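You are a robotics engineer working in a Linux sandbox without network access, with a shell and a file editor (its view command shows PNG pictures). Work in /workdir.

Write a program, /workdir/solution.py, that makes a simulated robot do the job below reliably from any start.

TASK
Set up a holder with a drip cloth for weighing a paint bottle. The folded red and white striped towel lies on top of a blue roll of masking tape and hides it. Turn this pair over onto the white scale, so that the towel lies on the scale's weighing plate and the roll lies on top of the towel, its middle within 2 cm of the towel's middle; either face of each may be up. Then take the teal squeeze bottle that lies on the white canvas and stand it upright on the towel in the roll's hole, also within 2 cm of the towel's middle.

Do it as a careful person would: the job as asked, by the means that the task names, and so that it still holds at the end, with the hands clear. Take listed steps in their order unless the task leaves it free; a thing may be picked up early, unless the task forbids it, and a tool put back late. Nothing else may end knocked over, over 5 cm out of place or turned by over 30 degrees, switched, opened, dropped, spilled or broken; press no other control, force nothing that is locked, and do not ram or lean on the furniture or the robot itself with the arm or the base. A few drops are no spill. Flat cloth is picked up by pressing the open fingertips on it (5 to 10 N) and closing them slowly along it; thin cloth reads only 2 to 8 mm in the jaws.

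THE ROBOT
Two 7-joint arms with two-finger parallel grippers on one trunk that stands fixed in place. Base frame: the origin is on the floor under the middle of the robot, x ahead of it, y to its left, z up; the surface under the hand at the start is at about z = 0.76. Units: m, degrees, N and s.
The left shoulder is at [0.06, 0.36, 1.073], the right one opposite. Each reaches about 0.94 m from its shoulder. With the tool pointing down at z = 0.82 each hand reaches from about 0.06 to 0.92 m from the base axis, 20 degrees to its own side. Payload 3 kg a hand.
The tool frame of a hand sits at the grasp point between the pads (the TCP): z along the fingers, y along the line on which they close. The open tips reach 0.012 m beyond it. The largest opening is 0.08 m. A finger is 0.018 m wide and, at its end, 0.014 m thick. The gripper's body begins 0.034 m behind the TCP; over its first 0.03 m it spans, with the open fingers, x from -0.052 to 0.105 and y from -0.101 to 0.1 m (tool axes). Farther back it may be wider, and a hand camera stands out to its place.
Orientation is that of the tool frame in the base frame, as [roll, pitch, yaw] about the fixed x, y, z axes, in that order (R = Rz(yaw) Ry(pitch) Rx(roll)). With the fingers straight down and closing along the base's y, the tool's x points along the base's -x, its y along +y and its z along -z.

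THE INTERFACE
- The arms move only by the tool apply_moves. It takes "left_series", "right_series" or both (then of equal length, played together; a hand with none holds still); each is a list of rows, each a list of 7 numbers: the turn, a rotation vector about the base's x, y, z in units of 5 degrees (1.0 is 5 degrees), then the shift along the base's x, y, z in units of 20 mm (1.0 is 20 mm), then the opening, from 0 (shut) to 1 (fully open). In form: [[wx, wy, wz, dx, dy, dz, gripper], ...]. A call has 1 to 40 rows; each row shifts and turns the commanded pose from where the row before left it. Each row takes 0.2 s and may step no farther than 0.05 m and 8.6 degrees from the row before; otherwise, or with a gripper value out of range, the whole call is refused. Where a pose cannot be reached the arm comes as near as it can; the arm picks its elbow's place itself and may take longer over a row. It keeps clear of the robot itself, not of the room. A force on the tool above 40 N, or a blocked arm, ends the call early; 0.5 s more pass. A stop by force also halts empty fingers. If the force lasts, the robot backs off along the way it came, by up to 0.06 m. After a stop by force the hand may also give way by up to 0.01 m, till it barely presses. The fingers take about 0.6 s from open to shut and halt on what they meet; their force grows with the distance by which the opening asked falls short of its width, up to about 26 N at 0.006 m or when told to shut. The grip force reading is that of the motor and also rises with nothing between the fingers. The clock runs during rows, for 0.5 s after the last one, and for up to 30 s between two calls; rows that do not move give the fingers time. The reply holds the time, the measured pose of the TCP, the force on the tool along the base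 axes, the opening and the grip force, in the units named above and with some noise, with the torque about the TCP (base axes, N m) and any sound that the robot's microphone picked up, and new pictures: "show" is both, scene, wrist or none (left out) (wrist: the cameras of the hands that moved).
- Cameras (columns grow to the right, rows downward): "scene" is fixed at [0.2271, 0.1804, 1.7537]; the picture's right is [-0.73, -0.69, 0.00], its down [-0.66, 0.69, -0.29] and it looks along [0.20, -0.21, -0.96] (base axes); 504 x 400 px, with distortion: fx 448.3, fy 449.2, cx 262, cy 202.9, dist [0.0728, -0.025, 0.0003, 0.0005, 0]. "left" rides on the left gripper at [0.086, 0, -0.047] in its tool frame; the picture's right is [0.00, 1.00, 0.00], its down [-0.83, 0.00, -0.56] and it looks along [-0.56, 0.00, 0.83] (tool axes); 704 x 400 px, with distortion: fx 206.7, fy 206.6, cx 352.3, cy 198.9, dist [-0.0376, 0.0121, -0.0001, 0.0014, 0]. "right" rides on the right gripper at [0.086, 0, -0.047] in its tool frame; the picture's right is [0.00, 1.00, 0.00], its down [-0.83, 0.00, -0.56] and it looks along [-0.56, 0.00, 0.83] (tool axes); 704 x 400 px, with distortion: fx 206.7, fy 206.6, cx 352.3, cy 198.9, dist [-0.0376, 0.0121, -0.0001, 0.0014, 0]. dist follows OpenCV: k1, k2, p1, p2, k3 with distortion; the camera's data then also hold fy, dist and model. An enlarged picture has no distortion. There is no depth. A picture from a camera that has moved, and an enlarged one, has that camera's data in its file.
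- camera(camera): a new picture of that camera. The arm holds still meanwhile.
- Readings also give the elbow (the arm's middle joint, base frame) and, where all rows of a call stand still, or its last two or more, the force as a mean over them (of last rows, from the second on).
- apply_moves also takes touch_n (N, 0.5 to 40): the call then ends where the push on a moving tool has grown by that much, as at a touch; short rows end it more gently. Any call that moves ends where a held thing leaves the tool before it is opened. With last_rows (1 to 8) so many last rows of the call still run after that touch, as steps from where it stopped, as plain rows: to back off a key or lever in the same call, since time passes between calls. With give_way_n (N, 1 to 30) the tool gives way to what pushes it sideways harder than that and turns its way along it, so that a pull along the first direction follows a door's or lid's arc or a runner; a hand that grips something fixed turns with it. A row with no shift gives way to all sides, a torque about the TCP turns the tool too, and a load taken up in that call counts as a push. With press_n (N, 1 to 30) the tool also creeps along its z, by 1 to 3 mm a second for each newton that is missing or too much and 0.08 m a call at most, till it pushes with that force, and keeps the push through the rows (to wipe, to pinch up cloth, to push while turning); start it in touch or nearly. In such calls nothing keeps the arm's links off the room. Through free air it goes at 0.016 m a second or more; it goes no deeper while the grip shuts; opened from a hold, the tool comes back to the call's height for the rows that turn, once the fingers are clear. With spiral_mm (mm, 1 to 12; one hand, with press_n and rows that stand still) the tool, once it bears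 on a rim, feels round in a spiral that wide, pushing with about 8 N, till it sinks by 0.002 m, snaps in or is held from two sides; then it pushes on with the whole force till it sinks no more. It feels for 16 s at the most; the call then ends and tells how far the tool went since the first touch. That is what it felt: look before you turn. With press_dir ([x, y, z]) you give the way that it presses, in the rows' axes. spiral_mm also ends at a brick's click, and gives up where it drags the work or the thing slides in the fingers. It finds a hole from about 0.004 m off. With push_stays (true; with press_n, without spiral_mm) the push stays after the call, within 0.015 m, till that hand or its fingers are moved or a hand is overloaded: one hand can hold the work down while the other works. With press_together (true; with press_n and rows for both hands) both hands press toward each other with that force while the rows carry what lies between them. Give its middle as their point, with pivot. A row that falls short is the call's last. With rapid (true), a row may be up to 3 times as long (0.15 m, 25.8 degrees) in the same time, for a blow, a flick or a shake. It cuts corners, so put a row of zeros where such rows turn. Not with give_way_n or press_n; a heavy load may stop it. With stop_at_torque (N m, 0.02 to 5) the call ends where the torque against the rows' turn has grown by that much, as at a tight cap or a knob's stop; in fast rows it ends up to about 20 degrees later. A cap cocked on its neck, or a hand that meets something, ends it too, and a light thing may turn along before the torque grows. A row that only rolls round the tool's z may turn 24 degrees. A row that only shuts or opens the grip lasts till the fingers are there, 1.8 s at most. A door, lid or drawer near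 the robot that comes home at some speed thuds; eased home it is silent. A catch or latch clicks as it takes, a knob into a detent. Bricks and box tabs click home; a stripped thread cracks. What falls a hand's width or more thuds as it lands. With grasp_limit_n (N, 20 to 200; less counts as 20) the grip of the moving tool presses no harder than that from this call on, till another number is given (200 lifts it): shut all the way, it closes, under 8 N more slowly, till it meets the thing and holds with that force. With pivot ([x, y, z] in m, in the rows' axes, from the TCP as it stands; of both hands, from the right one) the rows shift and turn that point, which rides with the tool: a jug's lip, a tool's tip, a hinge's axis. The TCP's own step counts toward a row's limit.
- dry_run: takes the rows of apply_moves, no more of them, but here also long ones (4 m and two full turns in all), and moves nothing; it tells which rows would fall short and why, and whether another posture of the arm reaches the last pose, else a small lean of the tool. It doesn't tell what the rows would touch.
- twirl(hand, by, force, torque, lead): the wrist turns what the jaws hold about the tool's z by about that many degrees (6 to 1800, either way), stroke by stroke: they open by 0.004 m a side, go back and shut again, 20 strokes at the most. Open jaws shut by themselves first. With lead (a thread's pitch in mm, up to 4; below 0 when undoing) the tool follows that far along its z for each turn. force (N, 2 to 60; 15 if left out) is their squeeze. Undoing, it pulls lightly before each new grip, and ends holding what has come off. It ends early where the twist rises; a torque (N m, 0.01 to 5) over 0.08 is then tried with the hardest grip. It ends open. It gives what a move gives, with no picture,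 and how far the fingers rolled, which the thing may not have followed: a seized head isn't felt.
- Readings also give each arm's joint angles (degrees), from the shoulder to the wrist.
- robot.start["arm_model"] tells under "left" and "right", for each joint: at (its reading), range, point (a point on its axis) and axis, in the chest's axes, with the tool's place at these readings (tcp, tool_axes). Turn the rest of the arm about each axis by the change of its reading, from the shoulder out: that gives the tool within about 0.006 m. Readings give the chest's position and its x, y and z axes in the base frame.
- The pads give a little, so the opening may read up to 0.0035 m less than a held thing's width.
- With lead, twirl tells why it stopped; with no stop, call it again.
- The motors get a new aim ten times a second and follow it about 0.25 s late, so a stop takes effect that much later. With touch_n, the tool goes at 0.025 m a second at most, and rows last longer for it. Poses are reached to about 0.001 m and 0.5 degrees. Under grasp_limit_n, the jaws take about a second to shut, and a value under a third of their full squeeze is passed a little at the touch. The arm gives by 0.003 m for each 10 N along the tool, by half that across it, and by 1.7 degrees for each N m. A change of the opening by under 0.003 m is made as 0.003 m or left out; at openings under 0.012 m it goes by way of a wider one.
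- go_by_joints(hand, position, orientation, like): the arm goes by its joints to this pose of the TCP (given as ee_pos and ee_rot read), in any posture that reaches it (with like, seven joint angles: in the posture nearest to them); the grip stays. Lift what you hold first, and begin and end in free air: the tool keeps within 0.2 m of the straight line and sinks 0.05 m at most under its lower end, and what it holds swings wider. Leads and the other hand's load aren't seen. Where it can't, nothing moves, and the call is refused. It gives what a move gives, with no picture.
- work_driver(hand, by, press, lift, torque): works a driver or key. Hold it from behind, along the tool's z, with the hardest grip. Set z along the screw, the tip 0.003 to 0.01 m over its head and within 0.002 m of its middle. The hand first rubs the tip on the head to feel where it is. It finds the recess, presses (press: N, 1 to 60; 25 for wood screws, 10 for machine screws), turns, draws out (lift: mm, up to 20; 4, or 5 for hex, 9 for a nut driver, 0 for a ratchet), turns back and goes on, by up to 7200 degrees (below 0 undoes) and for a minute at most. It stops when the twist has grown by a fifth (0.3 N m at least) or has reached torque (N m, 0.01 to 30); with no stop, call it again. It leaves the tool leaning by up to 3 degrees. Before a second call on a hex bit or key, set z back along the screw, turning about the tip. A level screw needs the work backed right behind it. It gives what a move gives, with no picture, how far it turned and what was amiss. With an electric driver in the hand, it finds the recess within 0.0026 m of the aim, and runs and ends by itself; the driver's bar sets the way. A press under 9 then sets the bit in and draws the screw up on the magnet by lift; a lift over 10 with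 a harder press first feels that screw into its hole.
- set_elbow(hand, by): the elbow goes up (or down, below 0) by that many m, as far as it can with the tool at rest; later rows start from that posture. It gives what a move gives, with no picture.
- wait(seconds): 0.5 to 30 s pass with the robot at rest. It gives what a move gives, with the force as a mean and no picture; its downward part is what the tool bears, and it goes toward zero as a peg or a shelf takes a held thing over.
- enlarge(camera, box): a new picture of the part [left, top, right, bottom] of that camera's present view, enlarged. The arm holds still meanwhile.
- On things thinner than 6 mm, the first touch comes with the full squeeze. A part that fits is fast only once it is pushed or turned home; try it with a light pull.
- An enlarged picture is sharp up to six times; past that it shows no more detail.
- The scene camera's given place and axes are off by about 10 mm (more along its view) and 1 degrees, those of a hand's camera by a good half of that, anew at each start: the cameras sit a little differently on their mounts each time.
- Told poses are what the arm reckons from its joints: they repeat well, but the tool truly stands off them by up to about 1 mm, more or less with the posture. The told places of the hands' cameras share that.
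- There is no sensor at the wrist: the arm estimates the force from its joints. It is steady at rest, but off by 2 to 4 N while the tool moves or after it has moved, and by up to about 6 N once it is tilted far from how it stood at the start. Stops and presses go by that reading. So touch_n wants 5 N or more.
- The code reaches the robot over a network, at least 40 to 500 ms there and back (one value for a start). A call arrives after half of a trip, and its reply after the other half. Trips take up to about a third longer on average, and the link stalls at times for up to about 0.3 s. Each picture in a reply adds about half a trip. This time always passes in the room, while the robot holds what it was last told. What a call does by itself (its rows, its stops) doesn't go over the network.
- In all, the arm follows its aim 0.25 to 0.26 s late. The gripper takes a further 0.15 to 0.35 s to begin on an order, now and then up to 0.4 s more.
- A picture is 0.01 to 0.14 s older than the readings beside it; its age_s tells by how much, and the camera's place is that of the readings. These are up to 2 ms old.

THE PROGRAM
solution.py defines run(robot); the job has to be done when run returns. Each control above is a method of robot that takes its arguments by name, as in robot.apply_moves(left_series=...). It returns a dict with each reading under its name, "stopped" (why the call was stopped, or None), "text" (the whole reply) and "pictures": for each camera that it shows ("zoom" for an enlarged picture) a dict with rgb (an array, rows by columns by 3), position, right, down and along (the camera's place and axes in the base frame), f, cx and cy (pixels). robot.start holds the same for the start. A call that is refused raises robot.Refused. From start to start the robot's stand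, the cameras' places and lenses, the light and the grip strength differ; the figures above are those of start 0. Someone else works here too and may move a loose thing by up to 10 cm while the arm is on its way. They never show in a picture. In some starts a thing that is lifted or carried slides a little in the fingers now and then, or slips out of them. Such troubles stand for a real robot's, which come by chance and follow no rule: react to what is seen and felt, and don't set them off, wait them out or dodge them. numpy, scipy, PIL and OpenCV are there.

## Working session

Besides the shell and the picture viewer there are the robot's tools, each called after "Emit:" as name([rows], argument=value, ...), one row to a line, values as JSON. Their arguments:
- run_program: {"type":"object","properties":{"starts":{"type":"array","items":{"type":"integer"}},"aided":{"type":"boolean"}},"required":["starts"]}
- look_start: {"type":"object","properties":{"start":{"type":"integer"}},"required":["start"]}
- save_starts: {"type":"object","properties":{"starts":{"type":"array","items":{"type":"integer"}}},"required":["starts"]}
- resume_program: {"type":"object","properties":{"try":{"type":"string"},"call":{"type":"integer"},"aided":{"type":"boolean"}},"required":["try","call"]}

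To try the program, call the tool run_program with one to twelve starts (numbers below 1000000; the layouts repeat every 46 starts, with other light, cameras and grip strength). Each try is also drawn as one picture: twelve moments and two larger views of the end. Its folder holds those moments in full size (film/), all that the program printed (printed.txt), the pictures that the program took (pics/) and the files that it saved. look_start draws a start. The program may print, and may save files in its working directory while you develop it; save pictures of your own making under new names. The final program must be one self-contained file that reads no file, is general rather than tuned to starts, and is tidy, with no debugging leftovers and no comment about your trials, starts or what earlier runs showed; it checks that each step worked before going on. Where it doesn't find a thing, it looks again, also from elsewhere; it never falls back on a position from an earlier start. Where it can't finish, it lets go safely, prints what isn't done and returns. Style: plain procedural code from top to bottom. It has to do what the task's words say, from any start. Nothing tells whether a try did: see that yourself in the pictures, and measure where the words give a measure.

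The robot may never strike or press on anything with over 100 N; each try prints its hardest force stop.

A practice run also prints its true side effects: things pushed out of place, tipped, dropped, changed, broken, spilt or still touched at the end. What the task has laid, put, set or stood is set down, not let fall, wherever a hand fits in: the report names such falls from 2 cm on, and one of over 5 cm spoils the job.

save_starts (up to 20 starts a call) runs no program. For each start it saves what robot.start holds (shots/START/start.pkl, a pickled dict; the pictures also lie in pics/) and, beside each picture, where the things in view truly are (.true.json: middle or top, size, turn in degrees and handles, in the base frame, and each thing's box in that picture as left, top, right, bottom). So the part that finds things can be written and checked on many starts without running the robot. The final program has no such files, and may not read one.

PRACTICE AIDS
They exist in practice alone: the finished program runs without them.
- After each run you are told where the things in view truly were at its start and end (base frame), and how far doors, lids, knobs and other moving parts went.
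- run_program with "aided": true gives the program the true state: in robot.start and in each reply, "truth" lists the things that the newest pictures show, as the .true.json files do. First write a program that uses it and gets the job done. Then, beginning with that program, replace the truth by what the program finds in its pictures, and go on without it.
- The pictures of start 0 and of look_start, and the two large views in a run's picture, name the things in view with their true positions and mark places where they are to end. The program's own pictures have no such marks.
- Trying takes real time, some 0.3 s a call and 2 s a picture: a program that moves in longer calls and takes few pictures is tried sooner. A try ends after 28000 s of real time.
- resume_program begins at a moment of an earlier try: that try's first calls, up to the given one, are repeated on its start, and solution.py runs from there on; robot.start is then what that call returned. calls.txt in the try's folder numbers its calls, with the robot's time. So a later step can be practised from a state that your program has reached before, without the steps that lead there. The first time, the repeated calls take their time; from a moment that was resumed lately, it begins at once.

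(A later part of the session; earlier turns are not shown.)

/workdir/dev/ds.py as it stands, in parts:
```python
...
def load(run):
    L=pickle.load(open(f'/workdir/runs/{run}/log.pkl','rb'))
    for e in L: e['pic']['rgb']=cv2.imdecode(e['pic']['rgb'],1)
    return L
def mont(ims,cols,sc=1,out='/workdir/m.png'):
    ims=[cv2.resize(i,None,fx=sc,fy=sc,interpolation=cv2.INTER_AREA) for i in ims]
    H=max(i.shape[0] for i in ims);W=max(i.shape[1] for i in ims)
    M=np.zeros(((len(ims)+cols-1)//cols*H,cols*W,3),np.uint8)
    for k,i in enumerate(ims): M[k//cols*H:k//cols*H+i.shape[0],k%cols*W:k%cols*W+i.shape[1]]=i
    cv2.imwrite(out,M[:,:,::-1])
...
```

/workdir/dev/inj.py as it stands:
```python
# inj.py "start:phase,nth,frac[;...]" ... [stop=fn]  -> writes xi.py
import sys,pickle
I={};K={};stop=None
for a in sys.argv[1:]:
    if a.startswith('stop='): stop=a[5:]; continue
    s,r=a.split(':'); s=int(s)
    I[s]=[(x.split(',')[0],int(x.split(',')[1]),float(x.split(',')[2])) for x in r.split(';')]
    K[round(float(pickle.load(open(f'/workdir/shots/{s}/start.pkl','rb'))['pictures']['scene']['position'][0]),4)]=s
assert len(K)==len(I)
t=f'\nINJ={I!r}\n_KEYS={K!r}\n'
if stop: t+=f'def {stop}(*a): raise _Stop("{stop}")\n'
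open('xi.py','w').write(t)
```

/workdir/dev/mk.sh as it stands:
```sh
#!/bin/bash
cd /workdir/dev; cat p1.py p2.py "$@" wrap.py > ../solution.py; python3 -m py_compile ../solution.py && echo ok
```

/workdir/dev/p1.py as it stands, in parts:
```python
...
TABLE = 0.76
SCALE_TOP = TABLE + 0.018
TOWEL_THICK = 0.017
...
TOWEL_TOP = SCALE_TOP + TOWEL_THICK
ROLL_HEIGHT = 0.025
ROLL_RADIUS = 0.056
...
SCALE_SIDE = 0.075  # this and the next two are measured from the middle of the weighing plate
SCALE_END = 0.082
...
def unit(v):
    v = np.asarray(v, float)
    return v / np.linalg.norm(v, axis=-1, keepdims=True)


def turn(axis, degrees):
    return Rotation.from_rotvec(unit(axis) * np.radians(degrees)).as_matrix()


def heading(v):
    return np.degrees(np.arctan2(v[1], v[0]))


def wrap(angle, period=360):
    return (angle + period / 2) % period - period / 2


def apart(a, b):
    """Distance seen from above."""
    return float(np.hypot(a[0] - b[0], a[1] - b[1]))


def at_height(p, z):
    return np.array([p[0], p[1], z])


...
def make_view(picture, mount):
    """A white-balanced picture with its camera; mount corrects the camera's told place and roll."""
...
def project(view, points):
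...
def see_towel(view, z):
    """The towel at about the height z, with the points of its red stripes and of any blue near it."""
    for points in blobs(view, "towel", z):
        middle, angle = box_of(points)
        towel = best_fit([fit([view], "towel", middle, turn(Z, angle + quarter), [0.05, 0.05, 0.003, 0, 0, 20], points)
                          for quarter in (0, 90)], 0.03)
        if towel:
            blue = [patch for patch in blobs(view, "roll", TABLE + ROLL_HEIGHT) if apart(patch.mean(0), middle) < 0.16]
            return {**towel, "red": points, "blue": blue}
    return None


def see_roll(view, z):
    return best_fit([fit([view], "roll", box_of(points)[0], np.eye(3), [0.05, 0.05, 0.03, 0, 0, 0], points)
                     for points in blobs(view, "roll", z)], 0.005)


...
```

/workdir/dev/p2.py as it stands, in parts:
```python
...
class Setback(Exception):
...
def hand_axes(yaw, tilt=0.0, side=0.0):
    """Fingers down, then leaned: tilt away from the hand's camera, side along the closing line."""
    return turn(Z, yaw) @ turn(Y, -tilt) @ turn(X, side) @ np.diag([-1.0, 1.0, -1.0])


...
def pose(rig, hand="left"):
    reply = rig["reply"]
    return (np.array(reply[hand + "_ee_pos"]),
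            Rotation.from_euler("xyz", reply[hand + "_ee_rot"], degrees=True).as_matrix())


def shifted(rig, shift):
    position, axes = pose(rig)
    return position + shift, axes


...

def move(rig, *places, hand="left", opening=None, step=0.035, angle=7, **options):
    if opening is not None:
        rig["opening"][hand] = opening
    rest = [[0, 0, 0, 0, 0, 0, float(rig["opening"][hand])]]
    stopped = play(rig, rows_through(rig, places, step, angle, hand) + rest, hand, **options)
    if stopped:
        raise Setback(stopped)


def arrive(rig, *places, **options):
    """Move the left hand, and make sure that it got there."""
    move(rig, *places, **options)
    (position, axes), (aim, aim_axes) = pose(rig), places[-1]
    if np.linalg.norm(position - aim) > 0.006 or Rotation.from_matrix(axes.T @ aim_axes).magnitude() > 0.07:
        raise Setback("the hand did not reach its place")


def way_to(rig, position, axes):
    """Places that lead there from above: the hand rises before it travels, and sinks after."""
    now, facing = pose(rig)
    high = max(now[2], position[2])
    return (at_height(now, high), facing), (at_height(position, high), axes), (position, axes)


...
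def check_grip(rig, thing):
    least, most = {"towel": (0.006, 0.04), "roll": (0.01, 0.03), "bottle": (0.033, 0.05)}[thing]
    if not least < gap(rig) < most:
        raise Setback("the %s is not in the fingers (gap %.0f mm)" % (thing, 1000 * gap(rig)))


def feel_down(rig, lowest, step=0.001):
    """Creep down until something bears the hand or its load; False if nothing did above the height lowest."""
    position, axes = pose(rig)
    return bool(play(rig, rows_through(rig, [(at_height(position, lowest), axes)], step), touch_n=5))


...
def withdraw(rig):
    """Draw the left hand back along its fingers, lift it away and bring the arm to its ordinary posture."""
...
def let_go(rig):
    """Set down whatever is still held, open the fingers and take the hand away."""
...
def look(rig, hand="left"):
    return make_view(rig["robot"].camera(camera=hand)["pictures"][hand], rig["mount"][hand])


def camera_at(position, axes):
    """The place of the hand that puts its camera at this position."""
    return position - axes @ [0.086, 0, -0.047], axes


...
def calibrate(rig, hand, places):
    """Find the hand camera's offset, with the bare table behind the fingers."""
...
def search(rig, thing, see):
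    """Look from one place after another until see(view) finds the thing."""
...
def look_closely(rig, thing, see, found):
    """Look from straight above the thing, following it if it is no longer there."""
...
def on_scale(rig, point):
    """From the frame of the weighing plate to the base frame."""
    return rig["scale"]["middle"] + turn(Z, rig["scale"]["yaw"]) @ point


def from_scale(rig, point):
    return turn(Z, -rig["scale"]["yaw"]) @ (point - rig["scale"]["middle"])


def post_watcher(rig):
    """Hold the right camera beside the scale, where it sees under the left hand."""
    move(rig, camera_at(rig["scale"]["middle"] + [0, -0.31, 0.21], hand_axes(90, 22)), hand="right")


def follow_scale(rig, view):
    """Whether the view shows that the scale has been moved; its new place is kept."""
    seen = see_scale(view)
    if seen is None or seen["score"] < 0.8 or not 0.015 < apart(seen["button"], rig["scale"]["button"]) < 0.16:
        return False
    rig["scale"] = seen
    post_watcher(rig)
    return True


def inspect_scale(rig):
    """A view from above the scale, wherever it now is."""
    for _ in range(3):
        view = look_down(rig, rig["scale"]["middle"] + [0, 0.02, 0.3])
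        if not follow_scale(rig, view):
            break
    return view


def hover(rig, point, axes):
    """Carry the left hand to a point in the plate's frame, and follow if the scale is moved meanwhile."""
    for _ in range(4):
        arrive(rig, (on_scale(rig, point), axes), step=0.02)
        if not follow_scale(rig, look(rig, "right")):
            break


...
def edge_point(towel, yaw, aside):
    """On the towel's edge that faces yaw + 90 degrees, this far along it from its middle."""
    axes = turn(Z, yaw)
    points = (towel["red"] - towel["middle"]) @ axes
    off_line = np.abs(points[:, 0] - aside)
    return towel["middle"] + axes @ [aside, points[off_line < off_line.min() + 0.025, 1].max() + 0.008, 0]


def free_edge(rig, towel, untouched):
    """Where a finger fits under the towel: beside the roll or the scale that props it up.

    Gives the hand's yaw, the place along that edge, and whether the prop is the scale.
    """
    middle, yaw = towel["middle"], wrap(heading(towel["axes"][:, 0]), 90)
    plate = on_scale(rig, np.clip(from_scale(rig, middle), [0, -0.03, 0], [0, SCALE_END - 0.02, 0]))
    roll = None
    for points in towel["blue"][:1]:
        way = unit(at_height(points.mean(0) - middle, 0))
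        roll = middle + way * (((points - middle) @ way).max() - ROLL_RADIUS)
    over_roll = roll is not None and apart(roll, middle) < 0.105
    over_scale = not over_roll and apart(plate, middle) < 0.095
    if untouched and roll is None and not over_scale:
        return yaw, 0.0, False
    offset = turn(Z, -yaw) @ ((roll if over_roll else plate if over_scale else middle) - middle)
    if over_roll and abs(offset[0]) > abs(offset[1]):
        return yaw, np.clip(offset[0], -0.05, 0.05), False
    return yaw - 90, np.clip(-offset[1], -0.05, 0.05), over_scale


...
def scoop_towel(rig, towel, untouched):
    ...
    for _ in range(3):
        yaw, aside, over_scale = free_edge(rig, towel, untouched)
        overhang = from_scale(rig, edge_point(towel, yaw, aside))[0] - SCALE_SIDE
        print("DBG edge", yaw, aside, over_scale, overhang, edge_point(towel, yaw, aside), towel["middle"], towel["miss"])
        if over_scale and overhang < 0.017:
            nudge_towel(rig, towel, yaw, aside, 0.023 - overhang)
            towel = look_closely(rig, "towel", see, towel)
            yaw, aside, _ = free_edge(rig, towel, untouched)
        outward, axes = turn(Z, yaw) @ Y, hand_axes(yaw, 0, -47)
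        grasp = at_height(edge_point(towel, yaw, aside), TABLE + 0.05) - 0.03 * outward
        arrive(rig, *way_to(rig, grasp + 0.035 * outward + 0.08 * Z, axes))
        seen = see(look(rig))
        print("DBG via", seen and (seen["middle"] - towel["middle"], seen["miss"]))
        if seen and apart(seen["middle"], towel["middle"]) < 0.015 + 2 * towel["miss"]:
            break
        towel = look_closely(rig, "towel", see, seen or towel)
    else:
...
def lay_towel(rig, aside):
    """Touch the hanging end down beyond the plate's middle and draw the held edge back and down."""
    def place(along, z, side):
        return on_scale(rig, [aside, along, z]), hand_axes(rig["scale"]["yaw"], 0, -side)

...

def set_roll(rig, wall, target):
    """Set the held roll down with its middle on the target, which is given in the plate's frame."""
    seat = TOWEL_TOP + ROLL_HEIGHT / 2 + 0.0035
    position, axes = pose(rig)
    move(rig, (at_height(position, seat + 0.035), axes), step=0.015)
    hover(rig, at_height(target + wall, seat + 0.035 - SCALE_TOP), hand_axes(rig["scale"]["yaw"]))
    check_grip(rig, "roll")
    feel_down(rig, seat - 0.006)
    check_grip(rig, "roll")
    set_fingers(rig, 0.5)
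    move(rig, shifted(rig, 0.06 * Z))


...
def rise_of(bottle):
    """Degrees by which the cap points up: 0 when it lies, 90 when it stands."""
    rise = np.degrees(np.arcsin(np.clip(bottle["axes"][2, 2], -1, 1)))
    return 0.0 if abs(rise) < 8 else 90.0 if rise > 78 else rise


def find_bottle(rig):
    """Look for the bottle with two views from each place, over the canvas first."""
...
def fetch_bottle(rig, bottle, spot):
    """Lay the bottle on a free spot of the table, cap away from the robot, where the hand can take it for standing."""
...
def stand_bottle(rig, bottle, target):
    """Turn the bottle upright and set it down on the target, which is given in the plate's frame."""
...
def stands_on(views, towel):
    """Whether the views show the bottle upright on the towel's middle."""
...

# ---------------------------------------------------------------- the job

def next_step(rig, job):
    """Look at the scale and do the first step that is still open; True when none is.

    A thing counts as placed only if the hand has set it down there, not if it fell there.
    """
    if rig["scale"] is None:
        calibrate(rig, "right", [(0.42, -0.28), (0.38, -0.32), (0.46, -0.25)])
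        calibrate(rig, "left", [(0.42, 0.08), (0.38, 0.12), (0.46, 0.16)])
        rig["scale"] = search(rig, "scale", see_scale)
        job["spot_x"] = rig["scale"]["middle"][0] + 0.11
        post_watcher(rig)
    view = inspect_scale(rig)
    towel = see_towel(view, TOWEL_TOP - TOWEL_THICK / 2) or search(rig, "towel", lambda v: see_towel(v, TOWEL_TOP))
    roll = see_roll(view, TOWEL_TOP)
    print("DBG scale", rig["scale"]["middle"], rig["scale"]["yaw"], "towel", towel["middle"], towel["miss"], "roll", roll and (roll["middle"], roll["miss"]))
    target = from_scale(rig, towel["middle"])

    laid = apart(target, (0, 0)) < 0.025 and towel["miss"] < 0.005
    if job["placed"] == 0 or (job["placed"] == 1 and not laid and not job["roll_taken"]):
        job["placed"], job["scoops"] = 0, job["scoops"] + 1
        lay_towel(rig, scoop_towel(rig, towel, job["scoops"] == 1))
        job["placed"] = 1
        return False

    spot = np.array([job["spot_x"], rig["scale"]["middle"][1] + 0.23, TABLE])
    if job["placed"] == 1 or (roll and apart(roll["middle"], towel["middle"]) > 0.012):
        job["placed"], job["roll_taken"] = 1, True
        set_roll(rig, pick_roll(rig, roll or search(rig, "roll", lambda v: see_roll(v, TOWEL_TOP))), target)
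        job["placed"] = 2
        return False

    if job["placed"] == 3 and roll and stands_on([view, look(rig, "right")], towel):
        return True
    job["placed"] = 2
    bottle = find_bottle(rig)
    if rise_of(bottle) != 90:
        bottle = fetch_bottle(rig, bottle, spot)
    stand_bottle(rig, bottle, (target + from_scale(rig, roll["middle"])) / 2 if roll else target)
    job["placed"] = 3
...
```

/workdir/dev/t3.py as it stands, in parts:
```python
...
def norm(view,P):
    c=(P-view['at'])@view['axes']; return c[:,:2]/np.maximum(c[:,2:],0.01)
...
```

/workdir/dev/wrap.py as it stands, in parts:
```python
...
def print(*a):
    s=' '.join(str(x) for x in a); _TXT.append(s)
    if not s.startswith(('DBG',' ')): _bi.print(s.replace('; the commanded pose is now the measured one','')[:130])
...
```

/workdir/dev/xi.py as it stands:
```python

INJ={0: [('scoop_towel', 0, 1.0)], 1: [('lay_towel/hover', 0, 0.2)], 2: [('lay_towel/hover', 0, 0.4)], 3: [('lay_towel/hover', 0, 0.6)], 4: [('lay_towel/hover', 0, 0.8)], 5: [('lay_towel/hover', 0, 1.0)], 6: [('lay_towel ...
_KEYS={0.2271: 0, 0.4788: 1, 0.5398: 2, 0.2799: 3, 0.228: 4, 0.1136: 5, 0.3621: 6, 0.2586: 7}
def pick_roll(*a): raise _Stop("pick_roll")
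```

View /workdir/m.png

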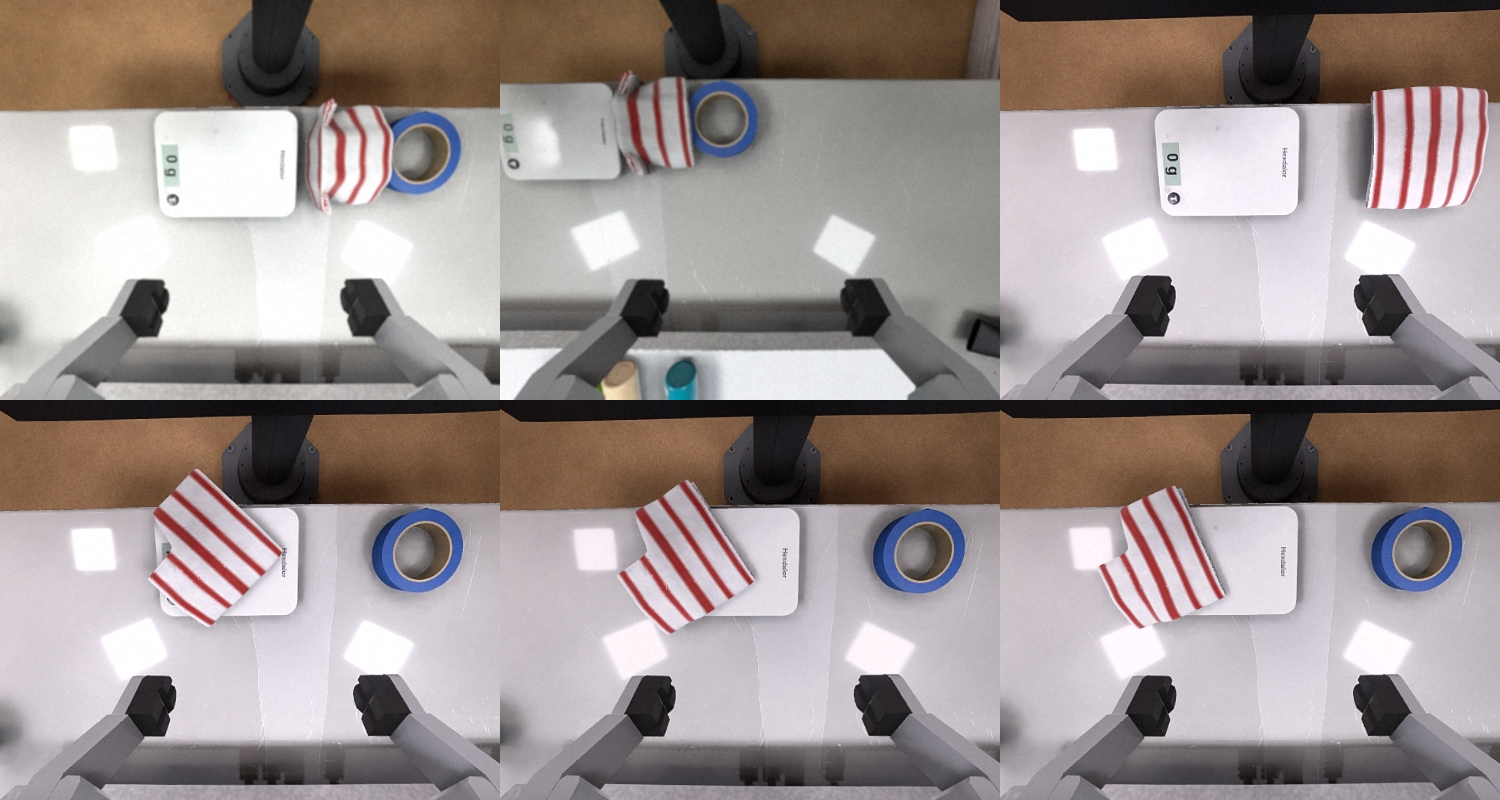

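```bash
cd /workdir/dev; cp p1.py p1_b.py; cp p2.py p2_b.py; python3 - <<'E'
def rep(s,a,b):
    assert s.count(a)==1,(s.count(a),a)
    return s.replace(a,b)
s=open('p1.py').read()
s=rep(s,'''                          for quarter in (0, 90)], 0.03)
        if towel:
''','''                          for quarter in (0, 90)], 0.05)
        if towel:
            if towel["miss"] > 0.015:  # it is bunched up, so the box round its stripes tells more
                towel.update(middle=middle, axes=turn(Z, angle))
''')
open('p1.py','w').write(s)

s=open('p2.py').read()
s=rep(s,'''def move(rig, *places, hand="left", opening=None, step=0.035, angle=7, **options):
    if opening is not None:
        rig["opening"][hand] = opening
''','''def clear_of(place, left_places):
    """The right hand's place, drawn back to the right as far as the left hand needs at its places."""
    corners = np.array([[x, y, z] for x in (-0.052, 0.13) for y in (-0.1, 0.1) for z in (0, -0.2)])
    needed = min((position + corners @ axes.T)[:, 1].min() for position, axes in left_places)
    overlap = (place[0] + corners @ place[1].T)[:, 1].max() + 0.015 - needed
    return place[0] - max(0.0, overlap) * Y, place[1]


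def move_right(rig, place):
    if np.linalg.norm(place[0] - pose(rig, "right")[0]) > 0.005:
        move(rig, place, hand="right")


def move(rig, *places, hand="left", opening=None, step=0.035, angle=7, **options):
    if hand == "left":
        move_right(rig, clear_of(pose(rig, "right"), places))
    if opening is not None:
        rig["opening"][hand] = opening
''')
s=rep(s,'''    move(rig, camera_at(rig["scale"]["middle"] + [0, -0.31, 0.21], hand_axes(90, 22)), hand="right")
''','''    move_right(rig, clear_of(camera_at(rig["scale"]["middle"] + [0, -0.33, 0.21], hand_axes(90, 22)), [pose(rig)]))
''')
s=rep(s,'''    rig["scale"] = seen
    post_watcher(rig)
''','''    rig["scale"] = seen
''')
s=rep(s,'''        if not follow_scale(rig, view):
            break
    return view
''','''        if not follow_scale(rig, view):
            break
    post_watcher(rig)
    return view
''')
s=rep(s,'''step=0.02)
        if not follow_scale(rig, look(rig, "right")):''','''step=0.02)
        post_watcher(rig)
        if not follow_scale(rig, look(rig, "right")):''')
s=rep(s,'''        job["spot_x"] = rig["scale"]["middle"][0] + 0.11
        post_watcher(rig)
''','''        job["spot_x"] = rig["scale"]["middle"][0] + 0.11
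''')
a=s.index('def free_edge'); b=s.index('        outward, axes = turn(Z, yaw) @ Y, hand_axes(yaw, 0, -47)')
s=s[:a]+'''def room_at(rig, towel, points):
    """How far points are from what can prop the towel up, the scale and the roll; 0 or less over them."""
    local = (np.vstack([towel["middle"], points]) - on_scale(rig, [0, SCALE_END - 0.1, 0])) @ turn(Z, rig["scale"]["yaw"])
    room = np.linalg.norm(np.maximum(np.abs(local[:, :2]) - [SCALE_SIDE, 0.1], 0), axis=1)
    roll = towel["middle"]
    if towel["blue"]:
        blue = towel["blue"][0] - roll
        way = unit(at_height(blue.mean(0), 0))
        roll = roll + way * ((blue @ way).max() - ROLL_RADIUS)
    elif room[0] < 0.03:
        return room[1:]
    return np.minimum(room[1:], np.linalg.norm((points - roll)[:, :2], axis=1) - ROLL_RADIUS)


def free_edge(rig, towel, from_left):
    """Where a finger fits under the towel, as close as can be to a prop that holds the edge off the table.

    Gives the hand's yaw, the place along that edge, and whether it is propped.
    """
    square = wrap(heading(towel["axes"][:, 0]), 90)
    depths = np.arange(0.002, 0.09, 0.002)
    choices = []
    for yaw, favoured in ((square, from_left), (square - 90, not from_left)):
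        axes = turn(Z, yaw)
        for aside in np.linspace(-0.05, 0.05, 9):
            edge = edge_point(towel, yaw, aside)
            finger = room_at(rig, towel, edge + np.array([[-0.009, 0, 0], [0.009, 0, 0]]) @ axes.T).min()
            body = room_at(rig, towel, edge + np.array([[x, 0.06, 0] for x in (-0.04, 0, 0.04)]) @ axes.T).min()
            under = room_at(rig, towel, edge - np.outer(depths, axes[:, 1]))
            overhang = depths[np.argmax(under <= 0)] if under.min() <= 0 else 0.09 + under.min()
            cramped = max(0.0, 0.015 - finger) + max(0.0, 0.005 - body)
            cost = overhang + 0.3 * abs(aside) + 10 * cramped + (0 if favoured else 0.02)
            choices.append((cost, yaw, aside, cramped < 0.002 and overhang < 0.05))
    return min(choices)[1:]


def nudge_towel(rig, towel):
    """Push a towel that lies on the scale out over the scale's far side, with shut fingers from the near edge."""
    yaw = wrap(rig["scale"]["yaw"], 180) - 90
    way, axes = turn(Z, yaw) @ Y, hand_axes(yaw)
    overhang = (edge_point(towel, yaw, 0) - rig["scale"]["middle"]) @ way - SCALE_SIDE
    touch = at_height(edge_point(towel, yaw + 180, 0), SCALE_TOP + 0.0145) - 0.012 * way
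    arrive(rig, *way_to(rig, touch - 0.015 * way + 0.04 * Z, axes), opening=0.0)
    arrive(rig, (touch - 0.015 * way, axes), (touch + max(0.015, 0.024 - overhang) * way, axes), step=0.005, touch_n=10)
    move(rig, shifted(rig, -0.01 * way), shifted(rig, 0.08 * Z))


def scoop_towel(rig, towel, from_left):
    """Slide one finger under a free edge and shut the other on top; gives the grip's place along the edge."""
    def see(view):
        return see_towel(view, TOWEL_TOP)

    towel = look_closely(rig, "towel", see, towel)
    for _ in range(3):
        yaw, aside, propped = free_edge(rig, towel, from_left)
        print("DBG edge", yaw, aside, propped, edge_point(towel, yaw, aside), towel["middle"], towel["miss"])
        off_plate = from_scale(rig, towel["middle"])
        if not propped and off_plate[0] < 0.03 and -0.12 < off_plate[1] < 0.1:
            nudge_towel(rig, towel)
            towel = look_closely(rig, "towel", see, towel)
            yaw, aside, propped = free_edge(rig, towel, from_left)
            print("DBG edge", yaw, aside, propped, edge_point(towel, yaw, aside), towel["middle"], towel["miss"])
'''+s[b:]
s=rep(s,'job["scoops"] == 1','job["scoops"] % 3 == 1')
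open('p2.py','w').write(s)
E
cat > t6.py <<'E'
import sys,re; from ds import *
exec(open('p1.py').read()); exec(open('p2.py').read())
np.set_printoptions(precision=3,suppress=True)
ims=[]
for d in sys.argv[1:]:
  for run in sorted(glob.glob('/workdir/runs/%s*'%d)):
    run=run.split('/')[-1]; L=load(run); txt=open(f'/workdir/runs/{run}/log.txt').read()
    m=re.search(r'DBG scale \[\s*(\S+)\s+(\S+)\s+(\S+)\s*\] (\S+)',txt)
    rig={'scale':{'middle':np.array([float(m[i]) for i in (1,2,3)]),'yaw':float(m[4])}}
    n=0
    for k,e in enumerate(L):
        if not (e['tag'].startswith('scoop_towel/look_closely') or (run=='029_start2' and k==8)): continue
        n+=1
        if n==1 and run!='029_start0': continue
        if n>4: continue
        v=make_view(e['pic'],np.zeros(4)); t=see_towel(v,TOWEL_TOP)
        yaw,aside,pr=free_edge(rig,t,n==1)
        E=edge_point(t,yaw,aside); o=turn(Z,yaw)@Y
        im=e['pic']['rgb'].copy(); p=project(v,np.array([E,E+0.04*o])).astype(int)
        cv2.line(im,tuple(p[0]),tuple(p[1]),(0,255,0) if pr else (255,0,255),3)
        ims.append(lab(im[20:330,170:540],'%s:%d %.3f'%(run[1:3]+run[9:],k,t['miss'])))
print(len(ims)); mont(ims,6,0.7)
E
python3 t6.py 029 028
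```

```text
15
```

View /workdir/m.png

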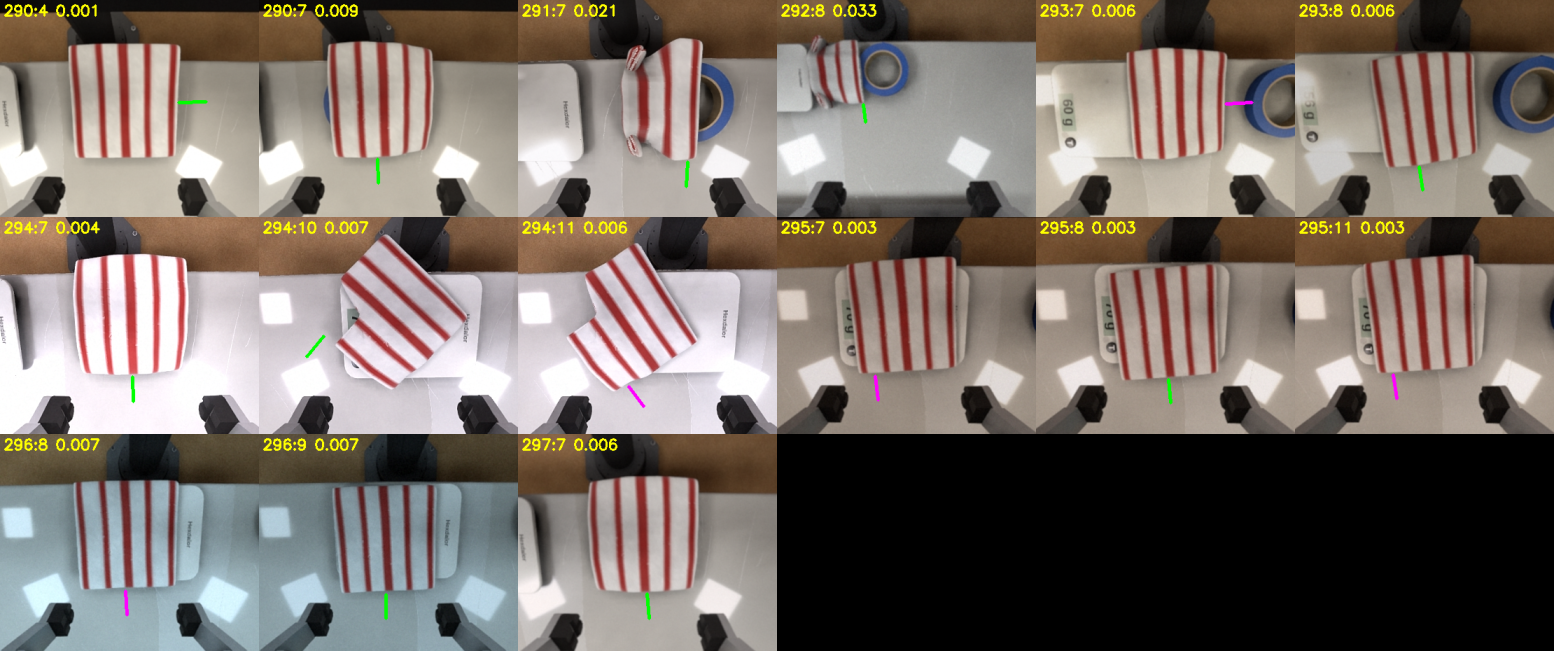

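```bash
cd /workdir/dev; python3 - <<'E'
def rep(s,a,b):
    assert s.count(a)==1,(s.count(a),a)
    return s.replace(a,b)
s=open('p1.py').read()
s=rep(s,'if apart(patch.mean(0), middle) < 0.16]','if apart(patch.mean(0), middle) < 0.25]')
open('p1.py','w').write(s)
s=open('p2.py').read()
a=s.index('# ---------------------------------------------------------------- the job')
s=s[:a]+'''# ---------------------------------------------------------------- the job

STEPS = ["the towel on the scale", "the roll on the towel", "the bottle in the roll"]


def next_step(rig, job):
    """Look at the scale and do the first step that is still open; True when none is.

    job["placed"] counts the things that the hand has set down in their places; one that fell there does not count.
    """
    if rig["scale"] is None:
        calibrate(rig, "right", [(0.42, -0.28), (0.38, -0.32), (0.46, -0.25)])
        calibrate(rig, "left", [(0.42, 0.08), (0.38, 0.12), (0.46, 0.16)])
        rig["scale"] = search(rig, "scale", see_scale)
    view = inspect_scale(rig)
    towel = see_towel(view, TOWEL_TOP - TOWEL_THICK / 2) or search(rig, "towel", lambda v: see_towel(v, TOWEL_TOP))
    roll = see_roll(view, TOWEL_TOP)
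    print("DBG scale", rig["scale"]["middle"], rig["scale"]["yaw"], "towel", towel["middle"], towel["miss"], "roll", roll and (roll["middle"], roll["miss"]))
    target = from_scale(rig, towel["middle"])
    spot = at_height(rig["scale"]["middle"] + [0.11, 0.23, 0], TABLE)

    if apart(target, (0, 0)) > 0.04 or (not job["roll_taken"] and (apart(target, (0, 0)) > 0.025 or towel["miss"] > 0.005)):
        job["placed"] = 0
    if roll and apart(roll["middle"], towel["middle"]) > (0.015 if job["bottle_near"] else 0.01):
        job["placed"] = min(job["placed"], 1)

    if job["placed"] < 2 and job["bottle_near"]:
        fetch_bottle(rig, find_bottle(rig), spot + 0.08 * X)
        job["bottle_near"] = False
    elif job["placed"] == 0 and job["roll_taken"] and roll and apart(roll["middle"], towel["middle"]) < 0.12:
        set_roll(rig, pick_roll(rig, roll), np.array([0.0, 0.28, 0.0]), TABLE)
        job["roll_taken"] = False
    elif job["placed"] == 0:
        job["scoops"] += 1
        lay_towel(rig, scoop_towel(rig, towel, job["scoops"] % 3 == 1))
        job["placed"] = 1
    elif job["placed"] == 1:
        job["roll_taken"] = True
        roll = roll or search(rig, "roll", lambda v: see_roll(v, TOWEL_TOP))
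        set_roll(rig, pick_roll(rig, roll), target, TOWEL_TOP)
        job["placed"] = 2
    elif job["placed"] == 3 and roll and stands_on([view, look(rig, "right")], towel):
        return True
    else:
        job["placed"] = 2
        bottle = find_bottle(rig)
        job["bottle_near"] = True
        if rise_of(bottle) != 90:
            bottle = fetch_bottle(rig, bottle, spot)
        stand_bottle(rig, bottle, (target + from_scale(rig, roll["middle"])) / 2 if roll else target)
        job["placed"] = 3
    return False


def run(robot):
    rig = {"robot": robot, "reply": robot.start, "opening": {"left": 1.0, "right": 1.0},
           "mount": {"left": np.zeros(4), "right": np.zeros(4)}, "scale": None}
    job = {"placed": 0, "scoops": 0, "roll_taken": False, "bottle_near": False}
    for _ in range(12):
        try:
            if next_step(rig, job):
                withdraw(rig)
                print("Done.")
                return
        except (Setback, robot.Refused) as setback:
            print("Setback:", setback)
            let_go(rig)
    withdraw(rig)
    print("Not done:", ", ".join(STEPS[min(job["placed"], 2):]))
'''
s=rep(s,'''def set_roll(rig, wall, target):
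    """Set the held roll down with its middle on the target, which is given in the plate's frame."""
    seat = TOWEL_TOP + ROLL_HEIGHT / 2 + 0.0035
    position, axes = pose(rig)
    move(rig, (at_height(position, seat + 0.035), axes), step=0.015)
    hover(rig, at_height(target + wall, seat + 0.035 - SCALE_TOP), hand_axes(rig["scale"]["yaw"]))
    check_grip(rig, "roll")
    feel_down(rig, seat - 0.006)
''','''def set_roll(rig, wall, target, level):
    """Set the held roll down on this level with its middle on the target, which is given in the plate's frame."""
    position, axes = pose(rig)
    high = TOWEL_TOP + ROLL_HEIGHT / 2 + 0.04
    move(rig, (at_height(position, high), axes), step=0.015)
    hover(rig, at_height(target + wall, high - SCALE_TOP), hand_axes(rig["scale"]["yaw"]))
    check_grip(rig, "roll")
    feel_down(rig, level + ROLL_HEIGHT / 2 - 0.0025)
''')
open('p2.py','w').write(s)
E
python3 inj.py "0:set_roll,0,0.99" "1:set_roll/hover,0,0.3" "2:set_roll/hover,0,0.5" "3:set_roll/hover,0,0.65" "4:set_roll/hover,0,0.8" "5:set_roll/hover,0,0.99" "6:set_roll/hover,0,0.4" "7:set_roll/hover,0,0.57" stop=find_bottle; ./mk.sh xi.py
```

```text
ok
```

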